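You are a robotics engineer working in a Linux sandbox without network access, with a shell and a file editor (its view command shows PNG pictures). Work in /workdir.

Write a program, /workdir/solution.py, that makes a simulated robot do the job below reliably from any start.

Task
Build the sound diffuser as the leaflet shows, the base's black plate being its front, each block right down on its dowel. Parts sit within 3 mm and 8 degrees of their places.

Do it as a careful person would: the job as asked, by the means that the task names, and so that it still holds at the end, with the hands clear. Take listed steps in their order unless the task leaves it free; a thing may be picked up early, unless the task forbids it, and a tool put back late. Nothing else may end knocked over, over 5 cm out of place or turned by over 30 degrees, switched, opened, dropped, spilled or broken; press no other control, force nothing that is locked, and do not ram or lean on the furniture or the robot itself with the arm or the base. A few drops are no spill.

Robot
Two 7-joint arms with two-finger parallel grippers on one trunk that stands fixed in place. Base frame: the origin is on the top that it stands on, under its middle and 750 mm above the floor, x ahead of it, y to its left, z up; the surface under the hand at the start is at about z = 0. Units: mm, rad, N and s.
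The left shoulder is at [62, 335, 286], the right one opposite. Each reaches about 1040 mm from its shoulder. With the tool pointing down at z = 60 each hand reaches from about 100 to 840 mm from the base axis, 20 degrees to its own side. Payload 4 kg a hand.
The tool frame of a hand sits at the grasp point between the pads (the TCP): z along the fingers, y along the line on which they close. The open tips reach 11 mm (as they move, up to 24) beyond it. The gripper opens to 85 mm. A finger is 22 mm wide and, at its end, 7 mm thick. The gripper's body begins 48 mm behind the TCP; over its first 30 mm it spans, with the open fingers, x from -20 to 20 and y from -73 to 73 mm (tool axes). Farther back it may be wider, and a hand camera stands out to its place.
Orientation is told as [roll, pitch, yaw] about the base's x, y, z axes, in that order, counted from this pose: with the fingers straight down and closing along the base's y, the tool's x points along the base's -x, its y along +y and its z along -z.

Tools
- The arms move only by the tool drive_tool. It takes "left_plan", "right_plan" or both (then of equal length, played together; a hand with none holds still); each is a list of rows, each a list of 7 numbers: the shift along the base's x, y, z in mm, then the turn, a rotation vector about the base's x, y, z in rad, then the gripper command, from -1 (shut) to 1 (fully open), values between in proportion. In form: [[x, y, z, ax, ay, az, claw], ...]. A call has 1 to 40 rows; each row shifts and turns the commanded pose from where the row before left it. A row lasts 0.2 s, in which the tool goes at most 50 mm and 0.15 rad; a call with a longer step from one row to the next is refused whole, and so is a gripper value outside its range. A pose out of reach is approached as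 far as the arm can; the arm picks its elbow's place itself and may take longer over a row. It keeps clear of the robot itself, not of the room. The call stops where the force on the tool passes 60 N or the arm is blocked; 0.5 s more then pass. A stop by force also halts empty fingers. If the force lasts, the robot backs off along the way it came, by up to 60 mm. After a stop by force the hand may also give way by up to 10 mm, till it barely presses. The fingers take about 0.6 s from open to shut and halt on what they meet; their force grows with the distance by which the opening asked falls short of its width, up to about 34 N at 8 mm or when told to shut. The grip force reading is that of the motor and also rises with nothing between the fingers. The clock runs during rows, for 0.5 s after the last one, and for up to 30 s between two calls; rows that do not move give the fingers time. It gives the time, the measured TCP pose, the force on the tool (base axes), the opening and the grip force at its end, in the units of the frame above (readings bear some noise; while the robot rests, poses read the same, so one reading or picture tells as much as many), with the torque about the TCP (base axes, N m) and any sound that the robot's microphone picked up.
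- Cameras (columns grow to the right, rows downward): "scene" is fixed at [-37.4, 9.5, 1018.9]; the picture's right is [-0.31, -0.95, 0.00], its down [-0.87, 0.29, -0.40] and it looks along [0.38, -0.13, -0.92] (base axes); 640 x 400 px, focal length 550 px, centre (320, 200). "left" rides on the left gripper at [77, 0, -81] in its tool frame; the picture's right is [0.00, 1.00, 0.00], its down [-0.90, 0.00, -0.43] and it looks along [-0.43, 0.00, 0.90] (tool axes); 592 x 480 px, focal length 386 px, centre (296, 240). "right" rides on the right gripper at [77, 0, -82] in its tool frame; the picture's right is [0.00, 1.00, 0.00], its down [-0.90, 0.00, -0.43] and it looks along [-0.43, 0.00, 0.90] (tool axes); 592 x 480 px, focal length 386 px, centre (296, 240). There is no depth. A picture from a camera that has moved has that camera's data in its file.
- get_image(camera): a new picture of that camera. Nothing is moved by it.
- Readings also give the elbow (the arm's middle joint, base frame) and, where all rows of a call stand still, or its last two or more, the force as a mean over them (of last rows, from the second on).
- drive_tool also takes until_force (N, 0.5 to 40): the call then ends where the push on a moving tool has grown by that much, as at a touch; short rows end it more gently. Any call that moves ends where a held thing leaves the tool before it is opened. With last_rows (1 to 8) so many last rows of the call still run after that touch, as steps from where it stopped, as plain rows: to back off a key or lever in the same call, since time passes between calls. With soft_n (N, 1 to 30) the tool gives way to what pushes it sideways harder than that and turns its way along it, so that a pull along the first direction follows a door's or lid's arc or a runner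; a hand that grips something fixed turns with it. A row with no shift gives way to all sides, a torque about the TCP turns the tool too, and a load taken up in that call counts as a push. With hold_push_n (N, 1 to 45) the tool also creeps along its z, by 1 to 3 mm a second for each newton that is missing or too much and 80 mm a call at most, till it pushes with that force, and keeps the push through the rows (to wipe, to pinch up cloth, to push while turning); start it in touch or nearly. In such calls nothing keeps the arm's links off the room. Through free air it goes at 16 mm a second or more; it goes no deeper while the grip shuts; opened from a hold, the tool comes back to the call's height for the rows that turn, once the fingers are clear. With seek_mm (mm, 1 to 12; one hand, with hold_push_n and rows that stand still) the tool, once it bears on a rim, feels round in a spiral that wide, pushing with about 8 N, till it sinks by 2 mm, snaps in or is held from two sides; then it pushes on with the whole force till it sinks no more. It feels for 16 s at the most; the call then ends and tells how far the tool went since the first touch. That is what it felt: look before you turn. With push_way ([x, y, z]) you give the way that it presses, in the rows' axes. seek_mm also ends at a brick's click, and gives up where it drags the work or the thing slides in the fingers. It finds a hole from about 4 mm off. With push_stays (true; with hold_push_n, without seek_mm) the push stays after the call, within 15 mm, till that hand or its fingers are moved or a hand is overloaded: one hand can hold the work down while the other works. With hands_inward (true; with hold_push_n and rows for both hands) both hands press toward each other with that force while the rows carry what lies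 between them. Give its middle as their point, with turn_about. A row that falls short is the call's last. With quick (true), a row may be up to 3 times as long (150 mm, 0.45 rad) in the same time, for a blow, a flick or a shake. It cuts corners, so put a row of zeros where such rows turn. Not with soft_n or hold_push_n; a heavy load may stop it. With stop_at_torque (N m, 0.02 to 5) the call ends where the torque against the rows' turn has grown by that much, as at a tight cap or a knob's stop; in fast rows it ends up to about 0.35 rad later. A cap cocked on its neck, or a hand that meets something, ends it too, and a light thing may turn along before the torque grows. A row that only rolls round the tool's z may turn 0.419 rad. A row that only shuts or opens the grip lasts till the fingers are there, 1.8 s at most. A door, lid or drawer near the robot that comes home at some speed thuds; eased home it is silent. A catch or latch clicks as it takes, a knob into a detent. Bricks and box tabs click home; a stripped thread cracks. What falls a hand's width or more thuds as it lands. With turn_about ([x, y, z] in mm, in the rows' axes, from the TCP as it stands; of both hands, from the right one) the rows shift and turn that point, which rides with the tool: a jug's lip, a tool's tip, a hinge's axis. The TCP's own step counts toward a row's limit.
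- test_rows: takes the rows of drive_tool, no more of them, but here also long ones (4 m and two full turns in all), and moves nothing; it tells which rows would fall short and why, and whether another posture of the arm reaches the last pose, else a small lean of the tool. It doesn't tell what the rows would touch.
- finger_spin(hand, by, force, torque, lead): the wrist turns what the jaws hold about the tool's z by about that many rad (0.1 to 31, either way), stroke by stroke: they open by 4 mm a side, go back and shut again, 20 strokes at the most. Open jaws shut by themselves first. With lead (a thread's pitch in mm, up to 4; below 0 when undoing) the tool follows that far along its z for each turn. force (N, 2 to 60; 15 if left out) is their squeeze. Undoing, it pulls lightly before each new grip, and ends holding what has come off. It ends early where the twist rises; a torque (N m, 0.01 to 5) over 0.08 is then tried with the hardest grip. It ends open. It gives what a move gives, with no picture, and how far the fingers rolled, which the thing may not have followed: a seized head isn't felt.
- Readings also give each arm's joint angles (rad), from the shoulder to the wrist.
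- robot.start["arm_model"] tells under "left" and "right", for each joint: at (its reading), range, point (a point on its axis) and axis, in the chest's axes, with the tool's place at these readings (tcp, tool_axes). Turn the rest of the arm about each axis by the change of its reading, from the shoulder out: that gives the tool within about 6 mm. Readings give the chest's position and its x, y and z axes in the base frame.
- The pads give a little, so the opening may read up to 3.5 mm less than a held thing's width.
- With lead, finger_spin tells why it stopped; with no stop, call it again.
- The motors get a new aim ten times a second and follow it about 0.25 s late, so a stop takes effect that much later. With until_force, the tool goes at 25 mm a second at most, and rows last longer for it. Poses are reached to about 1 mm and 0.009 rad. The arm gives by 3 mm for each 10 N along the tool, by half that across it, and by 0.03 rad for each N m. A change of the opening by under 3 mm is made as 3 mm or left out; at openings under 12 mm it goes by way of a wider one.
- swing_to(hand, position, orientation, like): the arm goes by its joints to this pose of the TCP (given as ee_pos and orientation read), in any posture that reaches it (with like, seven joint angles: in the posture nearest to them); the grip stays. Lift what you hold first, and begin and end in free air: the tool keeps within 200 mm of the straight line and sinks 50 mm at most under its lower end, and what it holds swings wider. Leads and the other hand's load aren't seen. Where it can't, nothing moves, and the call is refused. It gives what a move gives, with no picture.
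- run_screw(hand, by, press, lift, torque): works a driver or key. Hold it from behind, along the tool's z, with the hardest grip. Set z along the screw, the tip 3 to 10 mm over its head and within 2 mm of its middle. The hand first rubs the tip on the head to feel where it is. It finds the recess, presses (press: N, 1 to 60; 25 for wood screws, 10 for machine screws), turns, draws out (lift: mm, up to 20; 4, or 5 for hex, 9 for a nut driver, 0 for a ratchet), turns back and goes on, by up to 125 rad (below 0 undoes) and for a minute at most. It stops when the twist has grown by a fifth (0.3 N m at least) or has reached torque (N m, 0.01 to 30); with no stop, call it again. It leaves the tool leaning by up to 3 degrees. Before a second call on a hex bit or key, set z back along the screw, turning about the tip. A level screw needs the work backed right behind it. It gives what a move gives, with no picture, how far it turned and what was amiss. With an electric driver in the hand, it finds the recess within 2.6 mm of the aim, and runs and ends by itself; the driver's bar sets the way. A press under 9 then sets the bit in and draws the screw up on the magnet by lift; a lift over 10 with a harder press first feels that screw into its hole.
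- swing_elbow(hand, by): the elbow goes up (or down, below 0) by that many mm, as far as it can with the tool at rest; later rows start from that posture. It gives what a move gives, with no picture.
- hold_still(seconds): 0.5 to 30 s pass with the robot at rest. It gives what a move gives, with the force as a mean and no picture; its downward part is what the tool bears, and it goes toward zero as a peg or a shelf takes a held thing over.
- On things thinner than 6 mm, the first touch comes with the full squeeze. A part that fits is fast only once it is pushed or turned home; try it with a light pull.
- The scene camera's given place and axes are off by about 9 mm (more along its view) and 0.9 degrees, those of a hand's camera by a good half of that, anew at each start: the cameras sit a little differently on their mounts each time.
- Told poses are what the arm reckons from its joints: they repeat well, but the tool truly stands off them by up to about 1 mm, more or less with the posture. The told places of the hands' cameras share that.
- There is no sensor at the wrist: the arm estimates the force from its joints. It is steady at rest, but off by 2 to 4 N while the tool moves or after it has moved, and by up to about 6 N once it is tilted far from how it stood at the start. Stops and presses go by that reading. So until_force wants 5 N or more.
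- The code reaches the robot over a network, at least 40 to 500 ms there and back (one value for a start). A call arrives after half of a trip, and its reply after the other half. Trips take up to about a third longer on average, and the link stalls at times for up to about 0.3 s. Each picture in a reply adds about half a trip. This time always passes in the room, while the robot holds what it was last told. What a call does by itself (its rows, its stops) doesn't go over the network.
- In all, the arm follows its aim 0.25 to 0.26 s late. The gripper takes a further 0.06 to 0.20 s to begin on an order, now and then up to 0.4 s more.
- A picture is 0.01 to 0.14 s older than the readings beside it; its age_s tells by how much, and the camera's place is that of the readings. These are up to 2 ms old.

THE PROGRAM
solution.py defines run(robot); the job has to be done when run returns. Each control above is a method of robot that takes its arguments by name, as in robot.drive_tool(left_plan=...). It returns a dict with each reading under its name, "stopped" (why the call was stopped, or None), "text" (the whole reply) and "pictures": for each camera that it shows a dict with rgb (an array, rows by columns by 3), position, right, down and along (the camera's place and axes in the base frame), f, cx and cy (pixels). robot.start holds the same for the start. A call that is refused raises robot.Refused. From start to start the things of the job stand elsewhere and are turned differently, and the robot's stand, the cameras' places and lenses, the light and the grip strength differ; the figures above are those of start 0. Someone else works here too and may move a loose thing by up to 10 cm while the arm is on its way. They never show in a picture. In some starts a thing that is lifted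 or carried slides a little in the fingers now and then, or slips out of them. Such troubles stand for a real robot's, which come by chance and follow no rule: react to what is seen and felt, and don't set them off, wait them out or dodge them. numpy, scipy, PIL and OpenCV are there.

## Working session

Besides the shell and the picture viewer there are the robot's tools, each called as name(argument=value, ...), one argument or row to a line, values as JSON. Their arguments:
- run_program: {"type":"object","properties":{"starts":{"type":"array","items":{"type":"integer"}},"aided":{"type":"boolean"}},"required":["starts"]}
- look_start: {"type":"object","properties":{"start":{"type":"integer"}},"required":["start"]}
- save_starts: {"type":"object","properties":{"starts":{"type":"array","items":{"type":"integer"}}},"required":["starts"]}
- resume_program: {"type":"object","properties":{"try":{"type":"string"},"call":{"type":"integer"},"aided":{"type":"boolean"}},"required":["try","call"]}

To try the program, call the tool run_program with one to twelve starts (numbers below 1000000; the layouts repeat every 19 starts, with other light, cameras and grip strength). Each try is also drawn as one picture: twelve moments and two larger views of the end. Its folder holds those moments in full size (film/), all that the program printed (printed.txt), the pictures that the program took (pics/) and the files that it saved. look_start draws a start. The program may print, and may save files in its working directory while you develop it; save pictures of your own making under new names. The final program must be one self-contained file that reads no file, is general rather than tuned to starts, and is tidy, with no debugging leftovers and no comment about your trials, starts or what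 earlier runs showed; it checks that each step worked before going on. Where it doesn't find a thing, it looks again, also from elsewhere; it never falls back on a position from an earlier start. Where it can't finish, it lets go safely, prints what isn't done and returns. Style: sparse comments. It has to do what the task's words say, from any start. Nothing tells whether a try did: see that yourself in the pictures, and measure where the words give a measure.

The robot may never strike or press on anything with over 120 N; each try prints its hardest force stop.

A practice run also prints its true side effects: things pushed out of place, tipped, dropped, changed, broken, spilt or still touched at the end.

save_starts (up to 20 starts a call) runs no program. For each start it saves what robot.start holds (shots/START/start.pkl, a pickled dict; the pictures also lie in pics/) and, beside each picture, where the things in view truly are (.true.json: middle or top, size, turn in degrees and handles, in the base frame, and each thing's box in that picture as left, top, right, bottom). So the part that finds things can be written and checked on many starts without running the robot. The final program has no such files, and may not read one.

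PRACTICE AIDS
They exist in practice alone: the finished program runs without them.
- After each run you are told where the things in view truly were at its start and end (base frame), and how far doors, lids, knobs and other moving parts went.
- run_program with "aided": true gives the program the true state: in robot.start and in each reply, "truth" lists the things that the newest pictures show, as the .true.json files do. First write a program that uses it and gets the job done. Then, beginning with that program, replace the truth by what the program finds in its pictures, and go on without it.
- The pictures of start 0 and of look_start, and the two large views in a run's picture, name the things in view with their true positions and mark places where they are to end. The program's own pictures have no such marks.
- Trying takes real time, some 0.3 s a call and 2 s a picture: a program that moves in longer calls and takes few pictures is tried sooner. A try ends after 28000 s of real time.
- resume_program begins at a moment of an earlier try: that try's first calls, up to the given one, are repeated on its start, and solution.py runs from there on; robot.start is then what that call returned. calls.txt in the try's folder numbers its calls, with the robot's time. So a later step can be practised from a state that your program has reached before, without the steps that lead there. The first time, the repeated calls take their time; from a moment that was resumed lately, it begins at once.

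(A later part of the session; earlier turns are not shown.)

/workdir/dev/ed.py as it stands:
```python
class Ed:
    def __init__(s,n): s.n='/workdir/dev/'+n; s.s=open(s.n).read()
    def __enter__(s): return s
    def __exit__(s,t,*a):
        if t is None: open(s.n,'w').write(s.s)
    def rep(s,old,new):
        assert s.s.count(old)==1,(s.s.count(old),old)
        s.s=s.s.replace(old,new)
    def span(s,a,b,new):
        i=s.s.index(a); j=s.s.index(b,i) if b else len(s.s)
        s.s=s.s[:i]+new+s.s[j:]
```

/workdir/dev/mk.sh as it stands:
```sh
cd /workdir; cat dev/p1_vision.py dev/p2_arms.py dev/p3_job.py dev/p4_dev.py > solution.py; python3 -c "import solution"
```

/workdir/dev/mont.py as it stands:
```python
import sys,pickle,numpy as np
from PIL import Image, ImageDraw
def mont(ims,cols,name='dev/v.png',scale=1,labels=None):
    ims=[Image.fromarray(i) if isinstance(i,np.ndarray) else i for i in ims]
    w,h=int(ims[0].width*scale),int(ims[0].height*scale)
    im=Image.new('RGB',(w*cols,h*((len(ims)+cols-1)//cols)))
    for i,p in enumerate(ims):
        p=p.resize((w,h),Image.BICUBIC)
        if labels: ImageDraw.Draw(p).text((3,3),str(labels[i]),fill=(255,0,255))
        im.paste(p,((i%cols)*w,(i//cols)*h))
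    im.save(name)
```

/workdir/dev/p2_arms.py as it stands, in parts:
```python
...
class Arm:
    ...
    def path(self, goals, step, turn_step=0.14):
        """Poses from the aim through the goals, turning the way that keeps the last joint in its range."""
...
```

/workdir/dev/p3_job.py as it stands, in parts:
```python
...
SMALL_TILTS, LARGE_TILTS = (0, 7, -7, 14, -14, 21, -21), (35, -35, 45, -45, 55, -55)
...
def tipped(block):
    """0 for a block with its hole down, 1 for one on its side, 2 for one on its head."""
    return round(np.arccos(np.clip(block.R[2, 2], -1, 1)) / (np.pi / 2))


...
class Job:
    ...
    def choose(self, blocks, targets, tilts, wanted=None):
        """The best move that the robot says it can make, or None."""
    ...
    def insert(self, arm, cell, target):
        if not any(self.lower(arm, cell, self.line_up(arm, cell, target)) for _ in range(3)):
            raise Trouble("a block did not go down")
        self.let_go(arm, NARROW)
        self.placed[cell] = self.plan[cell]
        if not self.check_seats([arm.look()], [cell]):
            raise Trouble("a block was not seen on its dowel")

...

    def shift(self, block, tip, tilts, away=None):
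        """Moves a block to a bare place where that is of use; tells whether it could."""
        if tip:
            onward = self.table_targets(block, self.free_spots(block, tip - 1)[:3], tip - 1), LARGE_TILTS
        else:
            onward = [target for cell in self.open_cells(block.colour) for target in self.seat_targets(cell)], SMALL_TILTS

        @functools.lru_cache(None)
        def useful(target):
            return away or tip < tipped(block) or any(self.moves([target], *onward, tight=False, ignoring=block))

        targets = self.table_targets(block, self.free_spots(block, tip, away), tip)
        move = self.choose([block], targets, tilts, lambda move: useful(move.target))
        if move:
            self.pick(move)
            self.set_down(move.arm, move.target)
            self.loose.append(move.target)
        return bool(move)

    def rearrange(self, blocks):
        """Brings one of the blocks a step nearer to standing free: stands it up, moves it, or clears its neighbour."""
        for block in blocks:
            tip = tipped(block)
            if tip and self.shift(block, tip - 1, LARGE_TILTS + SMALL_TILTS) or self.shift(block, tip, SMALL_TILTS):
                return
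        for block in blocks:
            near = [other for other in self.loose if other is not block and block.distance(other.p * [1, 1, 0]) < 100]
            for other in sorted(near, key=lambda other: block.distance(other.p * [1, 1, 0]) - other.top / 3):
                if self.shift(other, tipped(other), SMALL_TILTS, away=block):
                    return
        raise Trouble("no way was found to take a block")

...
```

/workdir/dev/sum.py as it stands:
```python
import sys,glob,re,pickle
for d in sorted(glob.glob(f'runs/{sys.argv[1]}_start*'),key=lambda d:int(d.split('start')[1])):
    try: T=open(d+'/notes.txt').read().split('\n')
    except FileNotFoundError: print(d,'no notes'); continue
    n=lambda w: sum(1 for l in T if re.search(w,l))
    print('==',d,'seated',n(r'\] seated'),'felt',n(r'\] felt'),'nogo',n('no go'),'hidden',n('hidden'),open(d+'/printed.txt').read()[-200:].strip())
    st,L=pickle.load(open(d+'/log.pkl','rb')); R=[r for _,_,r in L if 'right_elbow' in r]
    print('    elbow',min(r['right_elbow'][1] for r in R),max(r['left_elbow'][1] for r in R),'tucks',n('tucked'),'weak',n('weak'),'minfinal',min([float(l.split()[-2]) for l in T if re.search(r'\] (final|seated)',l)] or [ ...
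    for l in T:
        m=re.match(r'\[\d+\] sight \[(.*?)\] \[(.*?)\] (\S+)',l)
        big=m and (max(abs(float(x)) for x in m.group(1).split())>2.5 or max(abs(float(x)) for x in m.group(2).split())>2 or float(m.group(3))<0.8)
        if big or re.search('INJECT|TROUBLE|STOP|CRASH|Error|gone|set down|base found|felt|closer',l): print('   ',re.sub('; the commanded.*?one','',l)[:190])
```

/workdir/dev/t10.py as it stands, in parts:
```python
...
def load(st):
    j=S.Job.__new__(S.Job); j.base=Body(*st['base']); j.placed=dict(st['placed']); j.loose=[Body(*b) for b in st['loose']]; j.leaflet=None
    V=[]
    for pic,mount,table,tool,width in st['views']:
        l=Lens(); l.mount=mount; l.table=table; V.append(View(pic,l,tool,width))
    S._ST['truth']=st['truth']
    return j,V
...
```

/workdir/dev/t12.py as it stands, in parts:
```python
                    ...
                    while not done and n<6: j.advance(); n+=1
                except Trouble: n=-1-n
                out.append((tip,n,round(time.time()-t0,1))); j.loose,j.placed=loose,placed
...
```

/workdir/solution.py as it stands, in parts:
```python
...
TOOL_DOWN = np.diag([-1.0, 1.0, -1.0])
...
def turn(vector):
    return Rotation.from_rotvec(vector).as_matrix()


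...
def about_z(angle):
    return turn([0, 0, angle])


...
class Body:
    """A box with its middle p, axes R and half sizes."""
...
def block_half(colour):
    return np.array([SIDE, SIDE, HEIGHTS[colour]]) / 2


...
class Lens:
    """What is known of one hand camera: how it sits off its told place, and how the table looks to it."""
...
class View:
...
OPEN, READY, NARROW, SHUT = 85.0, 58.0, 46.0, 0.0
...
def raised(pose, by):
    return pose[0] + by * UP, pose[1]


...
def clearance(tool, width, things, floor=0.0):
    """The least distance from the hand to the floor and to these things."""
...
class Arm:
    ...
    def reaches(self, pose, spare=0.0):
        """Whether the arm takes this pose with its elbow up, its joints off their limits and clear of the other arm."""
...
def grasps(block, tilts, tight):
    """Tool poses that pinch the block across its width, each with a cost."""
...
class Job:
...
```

```bash
cd /workdir && export OMP_NUM_THREADS=1 OPENBLAS_NUM_THREADS=1; (timeout 550 python3 dev/t12.py 016_start0 016_start1 > /tmp/a.txt 2>&1 & timeout 550 python3 dev/t12.py 016_start3 016_start8 > /tmp/b.txt 2>&1; wait); cat /tmp/a.txt /tmp/b.txt
```

```text
016_start0 True 9052
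  white [(1, 3, 2.1), (1, 3, 1.9), (1, 2, 0.3), (2, 4, 4.0)]
  yellow [(1, 3, 4.7), (1, 2, 0.4), (1, 2, 0.6), (2, 4, 3.2)]
  red [(1, 2, 0.3), (1, 3, 2.3), (1, 3, 3.2), (2, 4, 2.8)]
  blue [(1, 2, 0.2), (1, 3, 3.0), (1, 3, 2.8), (2, 4, 2.9)]
016_start1 True 9147
  white [(1, -2, 7.2), (1, 2, 0.6), (1, 3, 4.3), (2, 4, 6.6)]
  yellow [(1, 2, 0.8), (1, 2, 0.5), (1, 2, 0.8), (2, 4, 6.7)]
  red [(1, 3, 5.4), (1, 2, 0.6), (1, 3, 4.8), (2, 4, 5.3)]
  blue [(1, 2, 0.4), (1, 3, 3.4), (1, 3, 5.2), (2, 3, 0.6)]
016_start3 True 9162
  white [(1, 3, 1.9), (1, 2, 0.3), (1, 3, 1.9), (2, 4, 3.0)]
  yellow [(1, 3, 2.3), (1, 2, 0.4), (1, 2, 0.6), (2, 3, 0.9)]
  red [(1, 3, 2.8), (1, 3, 3.8), (1, 3, 2.0), (2, 4, 4.2)]
  blue [(1, 2, 0.4), (1, 2, 0.4), (1, 2, 0.4), (2, 4, 3.3)]
016_start8 True 9067
  white [(1, 3, 2.5), (1, 3, 2.7), (1, 2, 0.3), (2, 5, 14.9)]
  yellow [(1, 3, 4.6), (1, -1, 1.6), (1, 2, 0.3), (2, 4, 5.6)]
  red [(1, 3, 3.8), (1, 2, 0.4), (1, 3, 4.6), (2, 5, 8.5)]
  blue [(1, 2, 0.4), (1, 3, 3.5), (1, 3, 3.6), (2, 4, 2.7)]
```

```bash
cd /workdir && export OMP_NUM_THREADS=1 OPENBLAS_NUM_THREADS=1; sed -i 's/except Trouble: n=-1-n/except Trouble:\n                    n=-1-n; print("   fail",[(x.colour,x.p.round(),x.R[:,2].round(2)) for x in j.loose if x.colour==colour],"from",t.p,t.R[:,2],"base",j.base.p); pickle.dump((j.base,j.plan,j.leaflet,j.loose,j.placed,j.bare),open(f"\/tmp\/fail_{run}_{colour}.pkl","wb"))/' dev/t12.py; (timeout 550 python3 dev/t12.py 016_start1 > /tmp/a.txt 2>&1 & timeout 550 python3 dev/t12.py 016_start8 > /tmp/b.txt 2>&1; wait); grep -h fail /tmp/a.txt /tmp/b.txt
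```

```text
   fail [('white', array([ 154., -352.,   19.]), array([-0.96, -0.27,  0.  ]))] from [ 154. -352.   19.] [-0.96 -0.27  0.  ] base [ 287.83 -110.81   17.  ]
   fail [('yellow', array([ 154., -356.,   19.]), array([ 0., -1.,  0.]))] from [ 154. -356.   19.] [ 0. -1.  0.] base [ 266.98 -114.95   17.  ]
```

```bash
cd /workdir && export OMP_NUM_THREADS=1 OPENBLAS_NUM_THREADS=1; cat > /tmp/e9.py <<'EOF'
import sys; sys.path.insert(0,'/workdir/dev')
from ed import Ed
with Ed('p3_job.py') as e:
    e.rep('def shift(self, block, tip, tilts, away=None):','def shift(self, block, tip, away=None):')
    e.rep('move = self.choose([block], targets, tilts, lambda move: useful(move.target))','move = self.choose([block], targets, SMALL_TILTS + LARGE_TILTS, lambda move: useful(move.target))')
    e.rep('if tip and self.shift(block, tip - 1, LARGE_TILTS + SMALL_TILTS) or self.shift(block, tip, SMALL_TILTS):','if tip and self.shift(block, tip - 1) or self.shift(block, tip):')
    e.rep('self.shift(other, tipped(other), SMALL_TILTS, away=block)','self.shift(other, tipped(other), away=block)')
EOF
python3 /tmp/e9.py; sh dev/mk.sh; (timeout 570 python3 dev/t12.py 016_start1 016_start2 016_start9 > /tmp/a.txt 2>&1 & timeout 570 python3 dev/t12.py 016_start8 016_start4 016_start6 > /tmp/b.txt 2>&1; wait); cat /tmp/a.txt /tmp/b.txt
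```

```text
016_start1 True 9147
   fail [('white', array([ 154., -352.,   19.]), array([-0.96, -0.27,  0.  ]))] from [ 154. -352.   19.] [-0.96 -0.27  0.  ] base [ 287.83 -110.81   17.  ]
  white [(1, -2, 7.0), (1, 2, 0.4), (1, 3, 3.0), (2, 4, 4.6)]
  yellow [(1, 2, 0.5), (1, 2, 0.3), (1, 2, 0.5), (2, 4, 5.8)]
  red [(1, 3, 3.3), (1, 2, 0.3), (1, 3, 3.7), (2, 4, 4.0)]
  blue [(1, 2, 0.3), (1, 3, 3.2), (1, 3, 3.3), (2, 3, 0.4)]
016_start2 True 9188
  white [(1, 3, 1.8), (1, 3, 2.4), (1, 2, 0.3), (2, 4, 4.0)]
  yellow [(1, 3, 4.6), (1, 2, 2.1), (1, 2, 0.9), (2, 4, 3.8)]
  red [(1, 3, 4.2), (1, 3, 5.1), (1, 3, 4.4), (2, 5, 7.1)]
  blue [(1, 2, 0.3), (1, 3, 4.7), (1, 3, 4.9), (2, 3, 0.4)]
Traceback (most recent call last):
  File "/workdir/dev/t12.py", line 23, in <module>
    j=job_of(run); j.pick=lambda m:j.loose.remove(m.block); j.set_down=lambda a,t:None
  File "/workdir/dev/t12.py", line 20, in job_of
    v=j.calibrate(j.left); j.read_plan(); v+=j.calibrate(j.right); print(run,j.take_stock(v),j.bare.sum())
  File "/workdir/solution.py", line 995, in calibrate
    views = self.survey(arm, x)
  File "/workdir/solution.py", line 986, in survey
    return [self.look_from(arm, pose_at([x, y, 300], np.pi - arm.side * np.pi / 2, 20 * DEG)) for y in places]
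            ~~~~~~~~~~~~~~^^^^^^^^^^^^^^^^^^^^^^^^^^^^^^^^^^^^^^^^^^^^^^^^^^^^^^^^^^^^^^^^^^^
  File "/workdir/solution.py", line 961, in look_from
    return arm.look()
           ~~~~~~~~^^
  File "/workdir/solution.py", line 862, in look
    picture = self.link.call("get_image", camera=self.name)["pictures"][self.name]
              ~~~~~~~~~~~~~~~~~~~~~~~~~~~~~~~~~~~~~~~~~~~~~~~~~~~~~~~~~^^^^^^^^^^^
KeyError: 'left'
016_start8 True 9068
  white [(1, 3, 3.1), (1, 3, 4.0), (1, 2, 0.4), (2, 5, 14.7)]
   fail [('yellow', array([ 154., -356.,   19.]), array([ 0., -1.,  0.]))] from [ 154. -356.   19.] [ 0. -1.  0.] base [ 266.98 -114.95   17.  ]
  yellow [(1, 3, 4.8), (1, -1, 2.1), (1, 2, 0.3), (2, 4, 5.5)]
  red [(1, 3, 4.3), (1, 2, 0.4), (1, 3, 4.5), (2, 5, 8.1)]
  blue [(1, 2, 0.3), (1, 3, 3.1), (1, 3, 3.9), (2, 4, 3.2)]
016_start4 True 9187
  white [(1, 3, 4.8), (1, 2, 1.0), (1, 2, 0.4), (2, 5, 10.8)]
  yellow [(1, 2, 0.4), (1, 3, 4.5), (1, 3, 5.1), (2, 5, 11.4)]
  red [(1, 3, 2.3), (1, 2, 1.3), (1, 3, 3.3), (2, 4, 4.1)]
  blue [(1, 2, 0.3), (1, 3, 3.8), (1, 3, 4.3), (2, 3, 1.0)]
016_start6 True 9193
  white [(1, 3, 2.3), (1, 2, 0.3), (1, 3, 2.4), (2, 5, 9.3)]
  yellow [(1, 2, 0.5), (1, 3, 3.7), (1, 2, 0.6), (2, 4, 3.2)]
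  red [(1, 3, 2.9), (1, 2, 0.5), (1, 3, 4.3), (2, 5, 8.2)]
  blue [(1, 2, 0.4), (1, 3, 4.6), (1, 3, 4.9), (2, 4, 5.5)]
```

```bash
cd /workdir && export OMP_NUM_THREADS=1 OPENBLAS_NUM_THREADS=1; cat > dev/t13.py <<'EOF'
import sys,pickle; sys.path.insert(0,'.')
from solution import *
import solution as S
class R: start={f'{h}_{k}':v for h in('left','right') for k,v in(('ee_pos',[400,0,300]),('orientation',[0,0,0]))}
j=Job(R)
for name,Rb,col in (('lying',turn([np.pi/2,0,0]),'yellow'),('up',np.eye(3),'yellow')):
  print(name)
  for x in range(450,90,-40):
    row=''
    for y in range(440,-460,-40):
        n=0
        for yaw in np.arange(8)*np.pi/8:
            b=Body([x,y,19 if name=='lying' else 28],about_z(yaw)@Rb,block_half(col),col)
            n+=any(a.reaches(g) and a.reaches(raised(g,100)) and clearance(g,READY,[],1.0)>4 for c,g in grasps(b,SMALL_TILTS+LARGE_TILTS,False) for a in j.arms)
        row+=' .' if n==8 else f'{n:2d}'
    print(x,row)
EOF
python3 dev/t13.py; python3 - <<'EOF'
import json,glob,numpy as np
P=[]
for f in glob.glob('/workdir/shots/*/pics/*scene.true.json'):
    d=json.load(open(f)); T=d if isinstance(d,list) else d.get('things',d)
    P+=[t['centre'] for t in T if 'block' in t['name']]
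P=np.array(P); print(len(P),P.min(0),P.max(0)); q=P[P[:,1]<-280]; print(q.min(0),q.max(0))
EOF
```

```text
lying
450  . . . . . . . . . . . . . . . . . . . . . . .
410  . . . . . . . . . . . . . . . . . . . . . . .
370  . . . . . . . . . . . . . . . . . . . . . . .
330  . . . . . . . . . . . . . . . . . . . . . . .
290  . . . . . . . . . . . . . . . . . . . . . . .
250  . . . . . . . . . . . . . . . . . . . . . . .
210  7 7 . . . . . . . . . . . . . . . . . . . 7 7
170  5 6 7 . . . . . . . . . . . . . . . . . 7 6 5
130  4 5 6 7 7 7 . . . . . 7 . . . . . 7 7 7 6 5 4
up
450  . . . . . . . . . . . . . . . . . . . . . . .
410  . . . . . . . . . . . . . . . . . . . . . . .
370  . . . . . . . . . . . . . . . . . . . . . . .
330  . . . . . . . . . . . . . . . . . . . . . . .
290  . . . . . . . . . . . . . . . . . . . . . . .
250  . . . . . . . . . . . . . . . . . . . . . . .
210  . . . . . . . . . . . . . . . . . . . . . . .
170  . . . . . . . . . . . . . . . . . . . . . . .
130  . . . . . . . . . . . . . . . . . . . . . . .
225 [ 165. -368.   20.] [391. 295.  56.]
[ 166. -368.   20.] [ 391. -281.   56.]
```

```bash
cd /workdir && sh dev/mk.sh && cat dev/drop.py >> solution.py && python3 -c "import solution"
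```

```text
(no output)
```

run_program(
  starts=[5,7,13,14,16,18],
  aided=true,
)

```text
start 5: the program ran to its end; ended at 884 s after 636 calls; force stops 0; side effects: none; picture: runs/021_start5/film.png
truly, at the start (base frame, mm): diffuser base middle [204.0, -119.0, 21.0], turned -89.0 degrees; yellow block middle [189.0, 245.0, 32.0], turned -88.0 degrees; blue block middle [331.0, 245.0, 56.0], turned -90.0 degrees; white block middle [174.0, -295.0, 20.0], turned -86.0 degrees; red block middle [260.0, 245.0, 44.0], turned -87.0 degrees; white block middle [189.0, 173.0, 20.0], turned -89.0 degrees; red block middle [244.0, -287.0, 44.0], turned -85.0 degrees; blue block middle [315.0, -279.0, 56.0], turned -87.0 degrees; yellow block middle [182.0, -366.0, 32.0], turned -82.0 degrees; blue block middle [331.0, 173.0, 56.0], turned -90.0 degrees; yellow block middle [252.0, -359.0, 32.0], turned -86.0 degrees; red block middle [260.0, 173.0, 44.0], turned -87.0 degrees; white block middle [323.0, -351.0, 20.0], turned -83.0 degrees; leaflet middle [527.0, -109.0, 133.0], turned -98.0 degrees; white lead middle [285.0, -481.0, 4.0]; purple lead middle [284.0, -541.0, 4.0]
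truly, at the end (base frame, mm): diffuser base middle [204.0, -120.0, 21.0], turned -89.0 degrees; yellow block middle [205.0, -180.0, 56.0], turned -91.0 degrees; blue block middle [165.0, -100.0, 80.0], turned -89.0 degrees; white block middle [165.0, -140.0, 44.0], turned -180.0 degrees; red block middle [245.0, -139.0, 68.0], turned 0.0 degrees; white block middle [204.0, -59.0, 44.0], turned -89.0 degrees; red block middle [205.0, -99.0, 68.0], turned -89.0 degrees; blue block middle [244.0, -59.0, 80.0], turned -89.0 degrees; yellow block middle [165.0, -60.0, 56.0], turned 0.0 degrees; blue block middle [205.0, -140.0, 80.0], turned -180.0 degrees; yellow block middle [244.0, -99.0, 56.0], turned -88.0 degrees; red block middle [166.0, -180.0, 68.0], turned 0.0 degrees; white block middle [246.0, -179.0, 44.0], turned 1.0 degrees; white lead middle [285.0, -481.0, 4.0]; yellow lead middle [284.0, 449.0, 4.0]; purple lead middle [284.0, -541.0, 4.0]

start 7: the program ran to its end; ended at 915 s after 602 calls; force stops 0; side effects: none; picture: runs/021_start7/film.png
truly, at the start (base frame, mm): diffuser base middle [256.0, -110.0, 21.0], turned -97.0 degrees; yellow block middle [239.0, 245.0, 32.0], turned -88.0 degrees; white block middle [211.0, -278.0, 20.0], turned -99.0 degrees; red block middle [310.0, 245.0, 44.0], turned -87.0 degrees; white block middle [239.0, 173.0, 20.0], turned -89.0 degrees; red block middle [281.0, -287.0, 44.0], turned -98.0 degrees; blue block middle [352.0, -297.0, 56.0], turned -100.0 degrees; yellow block middle [202.0, -350.0, 32.0], turned -95.0 degrees; blue block middle [381.0, 173.0, 56.0], turned -90.0 degrees; yellow block middle [272.0, -359.0, 32.0], turned -99.0 degrees; red block middle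 [310.0, 173.0, 44.0], turned -87.0 degrees; white block middle [342.0, -368.0, 20.0], turned -96.0 degrees; leaflet middle [585.0, -115.0, 133.0], turned -85.0 degrees; purple lead middle [334.0, -541.0, 4.0]; orange lead middle [334.0, -601.0, 4.0]; white lead middle [335.0, -481.0, 4.0]
truly, at the end (base frame, mm): diffuser base middle [256.0, -110.0, 21.0], turned -97.0 degrees; yellow block middle [299.0, -94.0, 56.0], turned -97.0 degrees; blue block middle [255.0, -130.0, 80.0], turned 173.0 degrees; white block middle [264.0, -50.0, 44.0], turned -96.0 degrees; red block middle [211.0, -165.0, 68.0], turned -97.0 degrees; white block middle [290.0, -174.0, 44.0], turned -96.0 degrees; red block middle [295.0, -134.0, 68.0], turned 173.0 degrees; blue block middle [220.0, -85.0, 80.0], turned -97.0 degrees; yellow block middle [250.0, -170.0, 56.0], turned -97.0 degrees; blue block middle [304.0, -55.0, 80.0], turned -97.0 degrees; yellow block middle [224.0, -46.0, 56.0], turned -6.0 degrees; red block middle [260.0, -90.0, 68.0], turned -97.0 degrees; white block middle [215.0, -125.0, 44.0], turned 174.0 degrees; white lead middle [335.0, -481.0, 4.0]; yellow lead middle [334.0, 449.0, 4.0]; purple lead middle [334.0, -541.0, 4.0]

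start 13: the program ran to its end; ended at 930 s after 656 calls; force stops 0; side effects: none; picture: runs/021_start13/film.png
truly, at the start (base frame, mm): diffuser base middle [303.0, -106.0, 21.0], turned -101.0 degrees; yellow block middle [239.0, 245.0, 32.0], turned -88.0 degrees; blue block middle [381.0, 245.0, 56.0], turned -90.0 degrees; white block middle [230.0, -282.0, 20.0], turned -92.0 degrees; red block middle [310.0, 245.0, 44.0], turned -87.0 degrees; red block middle [301.0, -282.0, 44.0], turned -91.0 degrees; blue block middle [372.0, -282.0, 56.0], turned -93.0 degrees; yellow block middle [229.0, -354.0, 32.0], turned -88.0 degrees; blue block middle [381.0, 173.0, 56.0], turned -90.0 degrees; yellow block middle [300.0, -354.0, 32.0], turned -92.0 degrees; red block middle [310.0, 173.0, 44.0], turned -87.0 degrees; white block middle [371.0, -354.0, 20.0], turned -89.0 degrees; leaflet middle [603.0, -37.0, 133.0], turned -88.0 degrees; white lead middle [335.0, -481.0, 4.0]; purple lead middle [334.0, -541.0, 4.0]; white plug middle [242.0, -461.0, 7.0], turned -90.0 degrees
truly, at the end (base frame, mm): diffuser base middle [303.0, -106.0, 21.0], turned -101.0 degrees; yellow block middle [348.0, -95.0, 56.0], turned -102.0 degrees; blue block middle [269.0, -79.0, 80.0], turned -101.0 degrees; white block middle [316.0, -48.0, 44.0], turned -102.0 degrees; red block middle [254.0, -158.0, 68.0], turned -101.0 degrees; white block middle [261.0, -118.0, 44.0], turned -101.0 degrees; red block middle [340.0, -134.0, 68.0], turned -11.0 degrees; blue block middle [301.0, -126.0, 80.0], turned -11.0 degrees; yellow block middle [293.0, -166.0, 56.0], turned -11.0 degrees; blue block middle [355.0, -55.0, 80.0], turned -101.0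 degrees; yellow block middle [277.0, -40.0, 56.0], turned -11.0 degrees; red block middle [309.0, -87.0, 68.0], turned -101.0 degrees; white block middle [332.0, -173.0, 44.0], turned -11.0 degrees; white lead middle [335.0, -481.0, 4.0]; yellow lead middle [334.0, 449.0, 4.0]; purple lead middle [334.0, -541.0, 4.0]

start 14: the program ran to its end; ended at 1285 s after 786 calls; force stops 0; side effects: none; picture: runs/021_start14/film.png
truly, at the start (base frame, mm): diffuser base middle [199.0, -59.0, 21.0], turned -109.0 degrees; yellow block middle [189.0, 295.0, 32.0], turned -88.0 degrees; blue block middle [331.0, 295.0, 56.0], turned -90.0 degrees; white block middle [165.0, -236.0, 20.0], turned -91.0 degrees; red block middle [260.0, 295.0, 44.0], turned -87.0 degrees; white block middle [189.0, 223.0, 20.0], turned -89.0 degrees; red block middle [236.0, -234.0, 44.0], turned -90.0 degrees; blue block middle [307.0, -233.0, 56.0], turned -92.0 degrees; yellow block middle [166.0, -308.0, 32.0], turned -87.0 degrees; blue block middle [331.0, 223.0, 56.0], turned -90.0 degrees; yellow block middle [237.0, -306.0, 32.0], turned -91.0 degrees; red block middle [260.0, 223.0, 44.0], turned -87.0 degrees; white block middle [308.0, -305.0, 20.0], turned -88.0 degrees; leaflet middle [509.0, -49.0, 133.0], turned -91.0 degrees; white lead middle [285.0, -431.0, 4.0]; purple lead middle [284.0, -491.0, 4.0]
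truly, at the end (base frame, mm): diffuser base middle [199.0, -59.0, 21.0], turned -109.0 degrees; yellow block middle [182.0, 10.0, 56.0], turned -109.0 degrees; blue block middle [169.0, -28.0, 80.0], turned -109.0 degrees; white block middle [218.0, -130.0, 44.0], turned -108.0 degrees; red block middle [207.0, -41.0, 68.0], turned -109.0 degrees; white block middle [219.0, -3.0, 44.0], turned -17.0 degrees; red block middle [142.0, -103.0, 68.0], turned -106.0 degrees; blue block middle [257.0, -16.0, 80.0], turned -108.0 degrees; yellow block middle [244.0, -54.0, 56.0], turned -108.0 degrees; blue block middle [193.0, -79.0, 80.0], turned -109.0 degrees; yellow block middle [180.0, -117.0, 56.0], turned -108.0 degrees; red block middle [231.0, -91.0, 68.0], turned -18.0 degrees; white block middle [155.0, -66.0, 44.0], turned -108.0 degrees; purple lead middle [284.0, -491.0, 4.0]; yellow lead middle [284.0, 499.0, 4.0]; blue lead middle [284.0, 439.0, 4.0]

start 16: the program ran to its end; ended at 1264 s after 889 calls; force stops 0; side effects: none; picture: runs/021_start16/film.png
truly, at the start (base frame, mm): diffuser base middle [264.0, -108.0, 21.0], turned -93.0 degrees; yellow block middle [239.0, 245.0, 32.0], turned -88.0 degrees; blue block middle [381.0, 245.0, 56.0], turned -90.0 degrees; white block middle [229.0, -284.0, 20.0], turned -94.0 degrees; red block middle [310.0, 245.0, 44.0], turned -87.0 degrees; white block middle [239.0, 173.0, 20.0], turned -89.0 degrees; red block middle [300.0, -287.0, 44.0], turned -93.0 degrees; blue block middle [371.0, -289.0, 56.0], turned -95.0 degrees; yellow block middle [226.0, -356.0, 32.0], turned -90.0 degrees; blue block middle [381.0, 173.0, 56.0], turned -90.0 degrees; yellow block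 middle [297.0, -359.0, 32.0], turned -94.0 degrees; red block middle [310.0, 173.0, 44.0], turned -87.0 degrees; white block middle [368.0, -361.0, 20.0], turned -91.0 degrees; white lead middle [335.0, -481.0, 4.0]; purple lead middle [334.0, -541.0, 4.0]; orange lead middle [334.0, -601.0, 4.0]
truly, at the end (base frame, mm): diffuser base middle [264.0, -108.0, 21.0], turned -93.0 degrees; yellow block middle [306.0, -90.0, 56.0], turned -92.0 degrees; blue block middle [226.0, -86.0, 80.0], turned -93.0 degrees; white block middle [302.0, -169.0, 44.0], turned -93.0 degrees; red block middle [221.0, -166.0, 68.0], turned -94.0 degrees; white block middle [224.0, -126.0, 44.0], turned -93.0 degrees; red block middle [304.0, -130.0, 68.0], turned -93.0 degrees; blue block middle [308.0, -50.0, 80.0], turned -94.0 degrees; yellow block middle [228.0, -46.0, 56.0], turned -3.0 degrees; blue block middle [264.0, -128.0, 80.0], turned 177.0 degrees; yellow block middle [262.0, -168.0, 56.0], turned -3.0 degrees; red block middle [266.0, -88.0, 68.0], turned -93.0 degrees; white block middle [268.0, -48.0, 44.0], turned -4.0 degrees; white lead middle [335.0, -481.0, 4.0]; purple lead middle [334.0, -541.0, 4.0]; white plug middle [242.0, -501.0, 7.0], turned -90.0 degrees

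start 18: the program ran to its end; ended at 65 s after 56 calls; force stops 0; side effects: none; picture: runs/021_start18/film.png
truly, at the start (base frame, mm): diffuser base middle [287.0, -109.0, 21.0], turned -95.0 degrees; yellow block middle [239.0, 245.0, 32.0], turned -88.0 degrees; blue block middle [381.0, 245.0, 56.0], turned -90.0 degrees; white block middle [221.0, -276.0, 20.0], turned -96.0 degrees; red block middle [310.0, 245.0, 44.0], turned -87.0 degrees; white block middle [239.0, 173.0, 20.0], turned -89.0 degrees; red block middle [292.0, -282.0, 44.0], turned -95.0 degrees; blue block middle [363.0, -287.0, 56.0], turned -97.0 degrees; yellow block middle [215.0, -348.0, 32.0], turned -92.0 degrees; blue block middle [381.0, 173.0, 56.0], turned -90.0 degrees; yellow block middle [286.0, -354.0, 32.0], turned -96.0 degrees; red block middle [310.0, 173.0, 44.0], turned -87.0 degrees; white block middle [357.0, -359.0, 20.0], turned -93.0 degrees; leaflet middle [563.0, -58.0, 133.0], turned -88.0 degrees; white lead middle [335.0, -481.0, 4.0]; purple lead middle [334.0, -541.0, 4.0]
truly, at the end (base frame, mm): diffuser base middle [287.0, -109.0, 21.0], turned -95.0 degrees; yellow block middle [239.0, 245.0, 32.0], turned -88.0 degrees; blue block middle [381.0, 245.0, 56.0], turned -90.0 degrees; white block middle [221.0, -276.0, 20.0], turned -96.0 degrees; red block middle [310.0, 245.0, 44.0], turned -87.0 degrees; white block middle [239.0, 173.0, 20.0], turned -89.0 degrees; red block middle [292.0, -282.0, 44.0], turned -95.0 degrees; blue block middle [363.0, -287.0, 56.0], turned -97.0 degrees; yellow block middle [215.0, -348.0, 32.0], turned -92.0 degrees; blue block middle [381.0, 173.0, 56.0], turned -90.0 degrees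; yellow block middle [286.0, -354.0, 32.0], turned -96.0 degrees; red block middle [310.0, 173.0, 44.0], turned -87.0 degrees; white block middle [357.0, -359.0, 20.0], turned -93.0 degrees; white lead middle [335.0, -481.0, 4.0]; yellow lead middle [334.0, 449.0, 4.0]; purple lead middle [334.0, -541.0, 4.0]
Not finished: the base was not found. Not done (row from the back, column from the left): [(1, 1), (1, 2), (1, 3), (1, 4), (2, 1), (2, 2), (2, 3), (2, 4), (3, 1), (3, 2), (3, 3), (3, 4)]
```

```bash
cd /workdir && cat runs/021_start18/notes.txt | cut -c1-250 | head -20; ls runs/021_start18/pics | head -40 | tr '\n' ' '; cat dev/pics.py; python3 dev/sum.py 021 | grep -v -e closer -e ' sight ' | cut -c1-170
```

```text
[10] tucked left [-0.6  0.2  0.2] [ 0.3   0.26 -0.74  1.72 -0.02  0.93  0.58]
[39] calibrated left [ -4.28  -4.32 -13.07  -0.    -0.    -0.  ] [0.14 0.18] <wood [ 288.5 -109.1   17. ] yaw -5.3 lean 0.0 err [ 0.7 -0.  -0. ] -0.3 t0>
000_left.json 000_left.png 000_right.json 000_right.png 000_scene.json 000_scene.png 010_left.json 010_left.png 014_left.json 014_left.png 017_left.json 017_left.png 020_left.json 020_left.png 023_left.json 023_left.png 025_left.json 025_left.png 030_left.json 030_left.png 033_left.json 033_left.png 038_left.json 038_left.png 041_left.json 041_left.png 046_left.json 046_left.png 050_left.json 050_left.png 052_left.json 052_left.png 054_left.json 054_left.png 058_left.json 058_left.png 060_left.json 060_left.png 063_left.json 063_left.png import sys,pickle; sys.path.insert(0,'dev')
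from mont import mont
ims=[];lab=[];C={}
for a in sys.argv[2:]:
    run,idx=a.split(':')
    if run not in C: C[run]=pickle.load(open(f'runs/{run}/log.pkl','rb'))[1]
    L=C[run]; P=[i for i,l in enumerate(L) if l[0]=='get_image']
    for j in idx.split(','):
        j=int(j); i=P[j] if j<0 else max(p for p in P if p<=j)
        ims.append(L[i][2]['pictures'][L[i][1]['camera']]['rgb']); lab.append(f'{run} {i}')
cols=int(sys.argv[1]); mont(ims,cols,scale=1 if cols<=2 else 0.8 if cols==3 else 0.6,labels=lab)
== runs/021_start5 seated 12 felt 0 nogo 0 hidden 1 
    elbow -412.0 374.9 tucks 16 weak 0 minfinal 0.71
    [102] INJECT 1 5 5 [250.20 -178.70 66.10]
    [228] TROUBLE the right arm stopped: it fell short
    [234] TROUBLE the right arm stopped: it fell short
    [239] set down [0.   0.   1.03]
    [278] INJECT 8 6 6 [245.90 -139.70 213.30]
    [279] TROUBLE a block slipped out of the fingers
    [349] set down [ 0.    0.   -0.85]
    [383] INJECT base <wood [ 153.7 -159.4   17. ] yaw -8.2 lean 0.0 err [-51.1 -39.3   0. ] -9.2 t0>
    [386] base found <wood [ 205.  -119.6   17.5] yaw 0.7 lean 0.0 err [0.2 0.4 0.5] -0.3 t0> 1.00
    [406] INJECT 12 2 8 [317.90 49.40 81.00]
    [407] TROUBLE a block slipped out of the fingers
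    [483] set down [0.   0.   0.51]
    [502] set down [0.   0.   0.38]
== runs/021_start7 seated 12 felt 0 nogo 0 hidden 1 
    elbow -388.0 456.2 tucks 9 weak 0 minfinal 0.7
    [86] INJECT 1 4 5 [325.70 -304.70 181.10]
    [87] TROUBLE a block slipped out of the fingers
    [168] INJECT 3 1 6 [218.70 -239.80 179.20]
    [169] TROUBLE a block slipped out of the fingers
    [222] INJECT base <wood [ 274.9 -135.1   17. ] yaw -0.7 lean 0.0 err [ 18.1 -25.1   0. ] 6.3 t0>
    [230] set down [ 0.    0.   -0.03]
    [250] set down [0.   0.   0.44]
    [265] INJECT 7 9 9 [200.10 62.00 82.10]
    [266] TROUBLE a block slipped out of the fingers
    [294] base found <wood [ 257.3 -109.6   17.3] yaw -6.6 lean 0.0 err [0.5 0.5 0.3] 0.4 t0> 0.99
    [310] set down [0.   0.   0.24]
    [328] set down [0.   0.   1.27]
    [347] set down [0.   0.   0.62]
== runs/021_start13 seated 12 felt 1 nogo 0 hidden 2 
    elbow -385.9 387.9 tucks 13 weak 0 minfinal 0.85
    [83] INJECT 1 8 8 [348.60 -244.40 154.10]
    [84] TROUBLE a block slipped out of the fingers
    [146] set down [0.   0.   0.51]
    [155] INJECT base <wood [ 275.8 -169.1   17. ] yaw -16.1 lean 0.0 err [-28.  -62.9   0. ] -5.1 t0>
    [155] TROUBLE the block sits badly in the fingers
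    [160] set down [0.   0.   0.73]
    [198] base found <wood [ 303.7 -106.    16.8] yaw -11.2 lean 0.1 err [-0.1  0.1 -0.2] -0.2 t0> 1.00
    [267] INJECT 7 5 10 [292.20 74.80 144.80]
    [268] TROUBLE a block slipped out of the fingers
    [322] TROUBLE a block was not where it had been
    [382] INJECT 8 1 5 [263.30 64.20 119.60]
    [383] TROUBLE a block slipped out of the fingers
    [571] felt
    [572] STOP drive_tool stopped in row 3 (right hand): it sank and bears again, or is held from two sides [[301.90 -127.80 142.10]] 
== runs/021_start14 seated 11 felt 1 nogo 0 hidden 4 
    elbow -449.9 415.9 tucks 23 weak 11 minfinal 0.9
    [212] TROUBLE a block was not where it had been
    [251] TROUBLE a block was not where it had been
    [336] INJECT 4 3 6 [240.50 -181.70 190.80]
    [337] TROUBLE a block slipped out of the fingers
    [379] INJECT 5 6 6 [245.90 -53.90 191.00]
    [380] TROUBLE a block slipped out of the fingers
    [451] INJECT base <wood [164.1 -71.2  17. ] yaw -16.8 lean 0.0 err [-35.7 -12.    0. ] 2.2 t0>
    [454] base found <wood [163.9 -71.7  17. ] yaw -16.5 lean 0.0 err [-35.9 -12.4  -0. ] 2.5 t0> 0.34
    [456] base found <wood [164.6 -71.6  17. ] yaw -17.0 lean 0.0 err [-35.2 -12.3  -0. ] 2.0 t0> 0.29
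    [458] base found <wood [200.6 -58.4  16.4] yaw -17.5 lean 0.0 err [ 0.8  0.9 -0.6] 1.5 t0> 1.00
    [481] base found <wood [197.8 -60.1  16.8] yaw -17.6 lean 0.0 err [-2.  -0.9 -0.2] 1.4 t0> 1.00
    [571] INJECT 11 1 11 [143.80 -105.30 161.10]
    [572] TROUBLE a block slipped out of the fingers
    [624] base found <wood [204.  -57.   16.6] yaw -17.4 lean 0.0 err [ 4.2  2.2 -0.4] 1.6 t0> 0.97
    [629] felt
    [630] STOP drive_tool stopped in row 3 (left hand): it sank and bears again, or is held from two sides [[257.40 -17.00 124.10]] 
    [635] TROUBLE a block was not seen on its dowel
    [667] base found <wood [199.9 -60.5  16.5] yaw -18.8 lean 0.0 err [ 0.2 -1.2 -0.5] 0.2 t0> 0.87
== runs/021_start16 seated 12 felt 0 nogo 0 hidden 2 
    elbow -361.9 459.1 tucks 12 weak 0 minfinal 0.87
    [88] INJECT 1 6 6 [344.70 -292.70 157.40]
    [89] TROUBLE a block slipped out of the fingers
    [145] TROUBLE the fingers met something
    [206] set down [ 0.    0.   -1.09]
    [222] set down [0.   0.   0.55]
    [240] set down [0.   0.   0.34]
    [246] TROUBLE a block stood the other way up
    [284] TROUBLE the left arm stopped: it fell short
    [291] set down [0.   0.   0.31]
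    [352] set down [0.  0.  1.2]
    [366] set down [ 0.    0.   -0.25]
    [376] INJECT base <wood [ 268.5 -160.3   17. ] yaw -12.7 lean 0.0 err [  3.7 -52.1   0. ] -9.7 t0>
    [382] set down [0.  0.  1.2]
    [395] base found <wood [ 267.6 -158.7   17. ] yaw -12.7 lean 0.0 err [  2.9 -50.6   0. ] -9.7 t0> 0.17
    [397] base found <wood [ 268.2 -158.9   17. ] yaw -13.3 lean 0.0 err [  3.5 -50.7  -0. ] -10.3 t0> 0.32
    [399] base found <wood [ 267.2 -159.5   16.9] yaw -12.2 lean 0.0 err [  2.5 -51.3  -0.1] -9.2 t0> 0.32
    [401] base found <wood [ 268.  -160.5   17. ] yaw -12.3 lean 0.0 err [  3.2 -52.3  -0. ] -9.3 t0> 0.45
    [403] base found <wood [ 260.9 -106.1   17. ] yaw -3.2 lean 0.0 err [-3.9  1.9 -0. ] -0.2 t0> 0.50
    [405] base found <wood [ 267.6 -159.6   17. ] yaw -12.1 lean 0.0 err [  2.8 -51.4  -0. ] -9.1 t0> 0.37
    [405] TROUBLE the base was not found
    [411] set down [ 0.   0.  -0.1]
    [438] base found <wood [ 264.8 -106.8   16.8] yaw -3.1 lean 0.1 err [ 0.   1.2 -0.2] -0.1 t0> 1.00
    [449] INJECT 11 7 7 [267.90 -47.20 178.30]
    [450] TROUBLE a block slipped out of the fingers
    [512] INJECT 12 1 16 [272.30 -71.10 95.60]
    [514] TROUBLE the left arm stopped: it fell short
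    [516] TROUBLE the left arm stopped: it fell short
    [596] set down [0.   0.   1.05]
    [629] set down [ 0.    0.   -0.14]
== runs/021_start18 seated 0 felt 0 nogo 0 hidden 0 Not finished: the base was not found. Not done (row from the back, column from the left): [(1, 1), (1, 2), (1, 3), (1,
    elbow -339.1 346.9 tucks 1 weak 0 minfinal 9
```

```bash
cd /workdir && python3 dev/pics.py 3 021_start18:-17,-16,-15,-14,-13,-12,-11,-10,-9 ; cat dev/mont.py | tail -5
```

```text
    for i,p in enumerate(ims):
        p=p.resize((w,h),Image.BICUBIC)
        if labels: ImageDraw.Draw(p).text((3,3),str(labels[i]),fill=(255,0,255))
        im.paste(p,((i%cols)*w,(i//cols)*h))
    im.save(name)
```

```bash
cd /workdir && head -5 dev/mont.py
```

```text
import sys,pickle,numpy as np
from PIL import Image, ImageDraw
def mont(ims,cols,name='dev/v.png',scale=1,labels=None):
    ims=[Image.fromarray(i) if isinstance(i,np.ndarray) else i for i in ims]
    w,h=int(ims[0].width*scale),int(ims[0].height*scale)
```

View /workdir/dev/v.png

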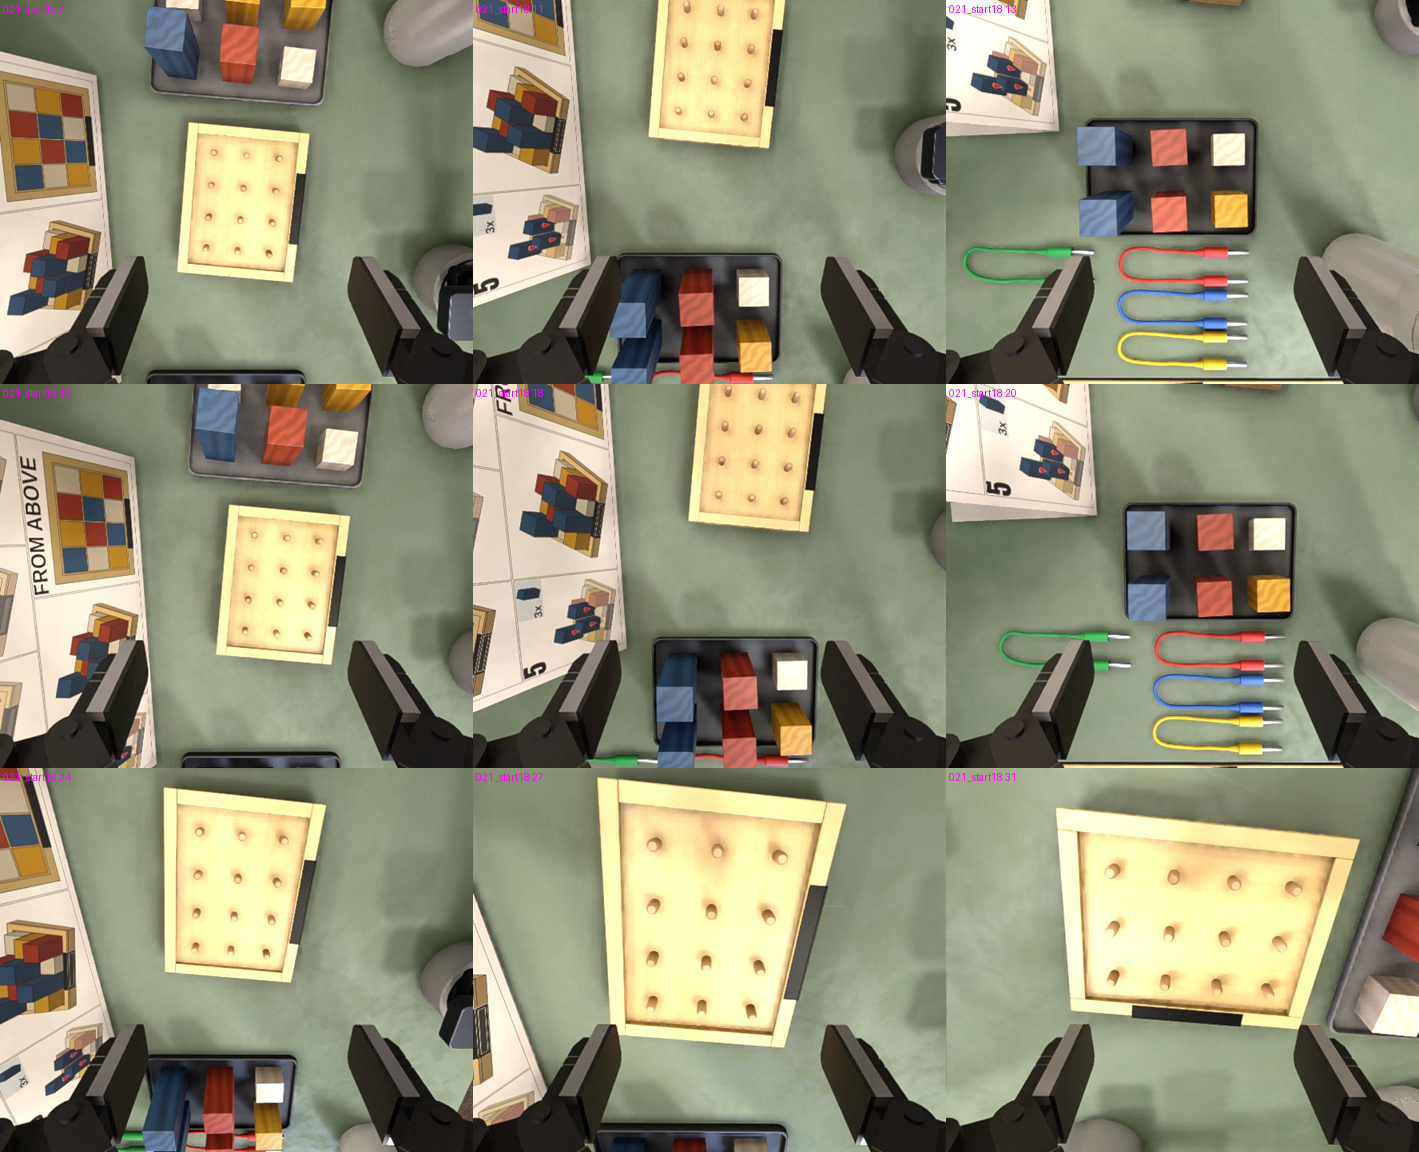

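```bash
cd /workdir && cat > /tmp/q.py <<'EOF'
import sys,pickle; sys.path.insert(0,'.')
from solution import *
st,L=pickle.load(open('runs/021_start18/log.pkl','rb'))
lens=Lens()
for i,pts in ((7,[(300,250),(232,250),(375,200),(420,250),(370,80),(298,50)]),(13,[(352,186),(354,262),(280,182),(190,180),(450,200)]),(27,[(300,150),(170,150),(440,80),(480,200)])):
    p=L[i][2]['pictures']['left']; r=L[i][2]
    tool=np.array(r['left_ee_pos']),Rotation.from_euler('xyz',r['left_orientation']).as_matrix()@TOOL_DOWN
    v=View(p,lens,tool,85)
    for x,y in pts: print(i,(x,y),p['rgb'][y-2:y+3,x-2:x+3].mean((0,1)).round(),v.tone[y,x],{k:round(float(s[y,x]),2) for k,s in v.shade.items() if s[y,x]>0})
print(lens.table)
EOF
python3 /tmp/q.py; ls shots | tr '\n' ' '
```

```text
0 1 10 11 12 13 14 15 16 17 18 2 3 4 5 6 7 8 9 Traceback (most recent call last):
  File "/tmp/q.py", line 7, in <module>
    tool=np.array(r['left_ee_pos']),Rotation.from_euler('xyz',r['left_orientation']).as_matrix()@TOOL_DOWN
                  ~^^^^^^^^^^^^^^^
KeyError: 'left_ee_pos'
```

save_starts(
  starts=[100,101,102,103,104,105,106,107,108,109,110,111,112,113,114,115,116,117,118,119],
)

```text
shots/100: start.pkl, pics/000_scene.true.json, pics/000_right.true.json, pics/000_left.true.json
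shots/101: start.pkl, pics/000_scene.true.json, pics/000_right.true.json, pics/000_left.true.json
shots/102: start.pkl, pics/000_scene.true.json, pics/000_right.true.json, pics/000_left.true.json
shots/103: start.pkl, pics/000_scene.true.json, pics/000_right.true.json, pics/000_left.true.json
shots/104: start.pkl, pics/000_scene.true.json, pics/000_right.true.json, pics/000_left.true.json
shots/105: start.pkl, pics/000_scene.true.json, pics/000_right.true.json, pics/000_left.true.json
shots/106: start.pkl, pics/000_scene.true.json, pics/000_right.true.json, pics/000_left.true.json
shots/107: start.pkl, pics/000_scene.true.json, pics/000_right.true.json, pics/000_left.true.json
shots/108: start.pkl, pics/000_scene.true.json, pics/000_right.true.json, pics/000_left.true.json
shots/109: start.pkl, pics/000_scene.true.json, pics/000_right.true.json, pics/000_left.true.json
shots/110: start.pkl, pics/000_scene.true.json, pics/000_right.true.json, pics/000_left.true.json
shots/111: start.pkl, pics/000_scene.true.json, pics/000_right.true.json, pics/000_left.true.json
shots/112: start.pkl, pics/000_scene.true.json, pics/000_right.true.json, pics/000_left.true.json
shots/113: start.pkl, pics/000_scene.true.json, pics/000_right.true.json, pics/000_left.true.json
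shots/114: start.pkl, pics/000_scene.true.json, pics/000_right.true.json, pics/000_left.true.json
shots/115: start.pkl, pics/000_scene.true.json, pics/000_right.true.json, pics/000_left.true.json
shots/116: start.pkl, pics/000_scene.true.json, pics/000_right.true.json, pics/000_left.true.json
shots/117: start.pkl, pics/000_scene.true.json, pics/000_right.true.json, pics/000_left.true.json
shots/118: start.pkl, pics/000_scene.true.json, pics/000_right.true.json, pics/000_left.true.json
shots/119: start.pkl, pics/000_scene.true.json, pics/000_right.true.json, pics/000_left.true.json
```

save_starts(
  starts=[120,121,122,123,124,125,126,127,128,129,130,131,132,133,134,135,136,137,138,139],
)

```text
shots/120: start.pkl, pics/000_scene.true.json, pics/000_right.true.json, pics/000_left.true.json
shots/121: start.pkl, pics/000_scene.true.json, pics/000_right.true.json, pics/000_left.true.json
shots/122: start.pkl, pics/000_scene.true.json, pics/000_right.true.json, pics/000_left.true.json
shots/123: start.pkl, pics/000_scene.true.json, pics/000_right.true.json, pics/000_left.true.json
shots/124: start.pkl, pics/000_scene.true.json, pics/000_right.true.json, pics/000_left.true.json
shots/125: start.pkl, pics/000_scene.true.json, pics/000_right.true.json, pics/000_left.true.json
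shots/126: start.pkl, pics/000_scene.true.json, pics/000_right.true.json, pics/000_left.true.json
shots/127: start.pkl, pics/000_scene.true.json, pics/000_right.true.json, pics/000_left.true.json
shots/128: start.pkl, pics/000_scene.true.json, pics/000_right.true.json, pics/000_left.true.json
shots/129: start.pkl, pics/000_scene.true.json, pics/000_right.true.json, pics/000_left.true.json
shots/130: start.pkl, pics/000_scene.true.json, pics/000_right.true.json, pics/000_left.true.json
shots/131: start.pkl, pics/000_scene.true.json, pics/000_right.true.json, pics/000_left.true.json
shots/132: start.pkl, pics/000_scene.true.json, pics/000_right.true.json, pics/000_left.true.json
shots/133: start.pkl, pics/000_scene.true.json, pics/000_right.true.json, pics/000_left.true.json
shots/134: start.pkl, pics/000_scene.true.json, pics/000_right.true.json, pics/000_left.true.json
shots/135: start.pkl, pics/000_scene.true.json, pics/000_right.true.json, pics/000_left.true.json
shots/136: start.pkl, pics/000_scene.true.json, pics/000_right.true.json, pics/000_left.true.json
shots/137: start.pkl, pics/000_scene.true.json, pics/000_right.true.json, pics/000_left.true.json
shots/138: start.pkl, pics/000_scene.true.json, pics/000_right.true.json, pics/000_left.true.json
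shots/139: start.pkl, pics/000_scene.true.json, pics/000_right.true.json, pics/000_left.true.json
```

save_starts(
  starts=[140,141,142,143,144,145,146,147,148,149,150,151,152,153,154,155,156,157,158,159],
)

```text
shots/140: start.pkl, pics/000_scene.true.json, pics/000_right.true.json, pics/000_left.true.json
shots/141: start.pkl, pics/000_scene.true.json, pics/000_right.true.json, pics/000_left.true.json
shots/142: start.pkl, pics/000_scene.true.json, pics/000_right.true.json, pics/000_left.true.json
shots/143: start.pkl, pics/000_scene.true.json, pics/000_right.true.json, pics/000_left.true.json
shots/144: start.pkl, pics/000_scene.true.json, pics/000_right.true.json, pics/000_left.true.json
shots/145: start.pkl, pics/000_scene.true.json, pics/000_right.true.json, pics/000_left.true.json
shots/146: start.pkl, pics/000_scene.true.json, pics/000_right.true.json, pics/000_left.true.json
shots/147: start.pkl, pics/000_scene.true.json, pics/000_right.true.json, pics/000_left.true.json
shots/148: start.pkl, pics/000_scene.true.json, pics/000_right.true.json, pics/000_left.true.json
shots/149: start.pkl, pics/000_scene.true.json, pics/000_right.true.json, pics/000_left.true.json
shots/150: start.pkl, pics/000_scene.true.json, pics/000_right.true.json, pics/000_left.true.json
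shots/151: start.pkl, pics/000_scene.true.json, pics/000_right.true.json, pics/000_left.true.json
shots/152: start.pkl, pics/000_scene.true.json, pics/000_right.true.json, pics/000_left.true.json
shots/153: start.pkl, pics/000_scene.true.json, pics/000_right.true.json, pics/000_left.true.json
shots/154: start.pkl, pics/000_scene.true.json, pics/000_right.true.json, pics/000_left.true.json
shots/155: start.pkl, pics/000_scene.true.json, pics/000_right.true.json, pics/000_left.true.json
shots/156: start.pkl, pics/000_scene.true.json, pics/000_right.true.json, pics/000_left.true.json
shots/157: start.pkl, pics/000_scene.true.json, pics/000_right.true.json, pics/000_left.true.json
shots/158: start.pkl, pics/000_scene.true.json, pics/000_right.true.json, pics/000_left.true.json
shots/159: start.pkl, pics/000_scene.true.json, pics/000_right.true.json, pics/000_left.true.json
```

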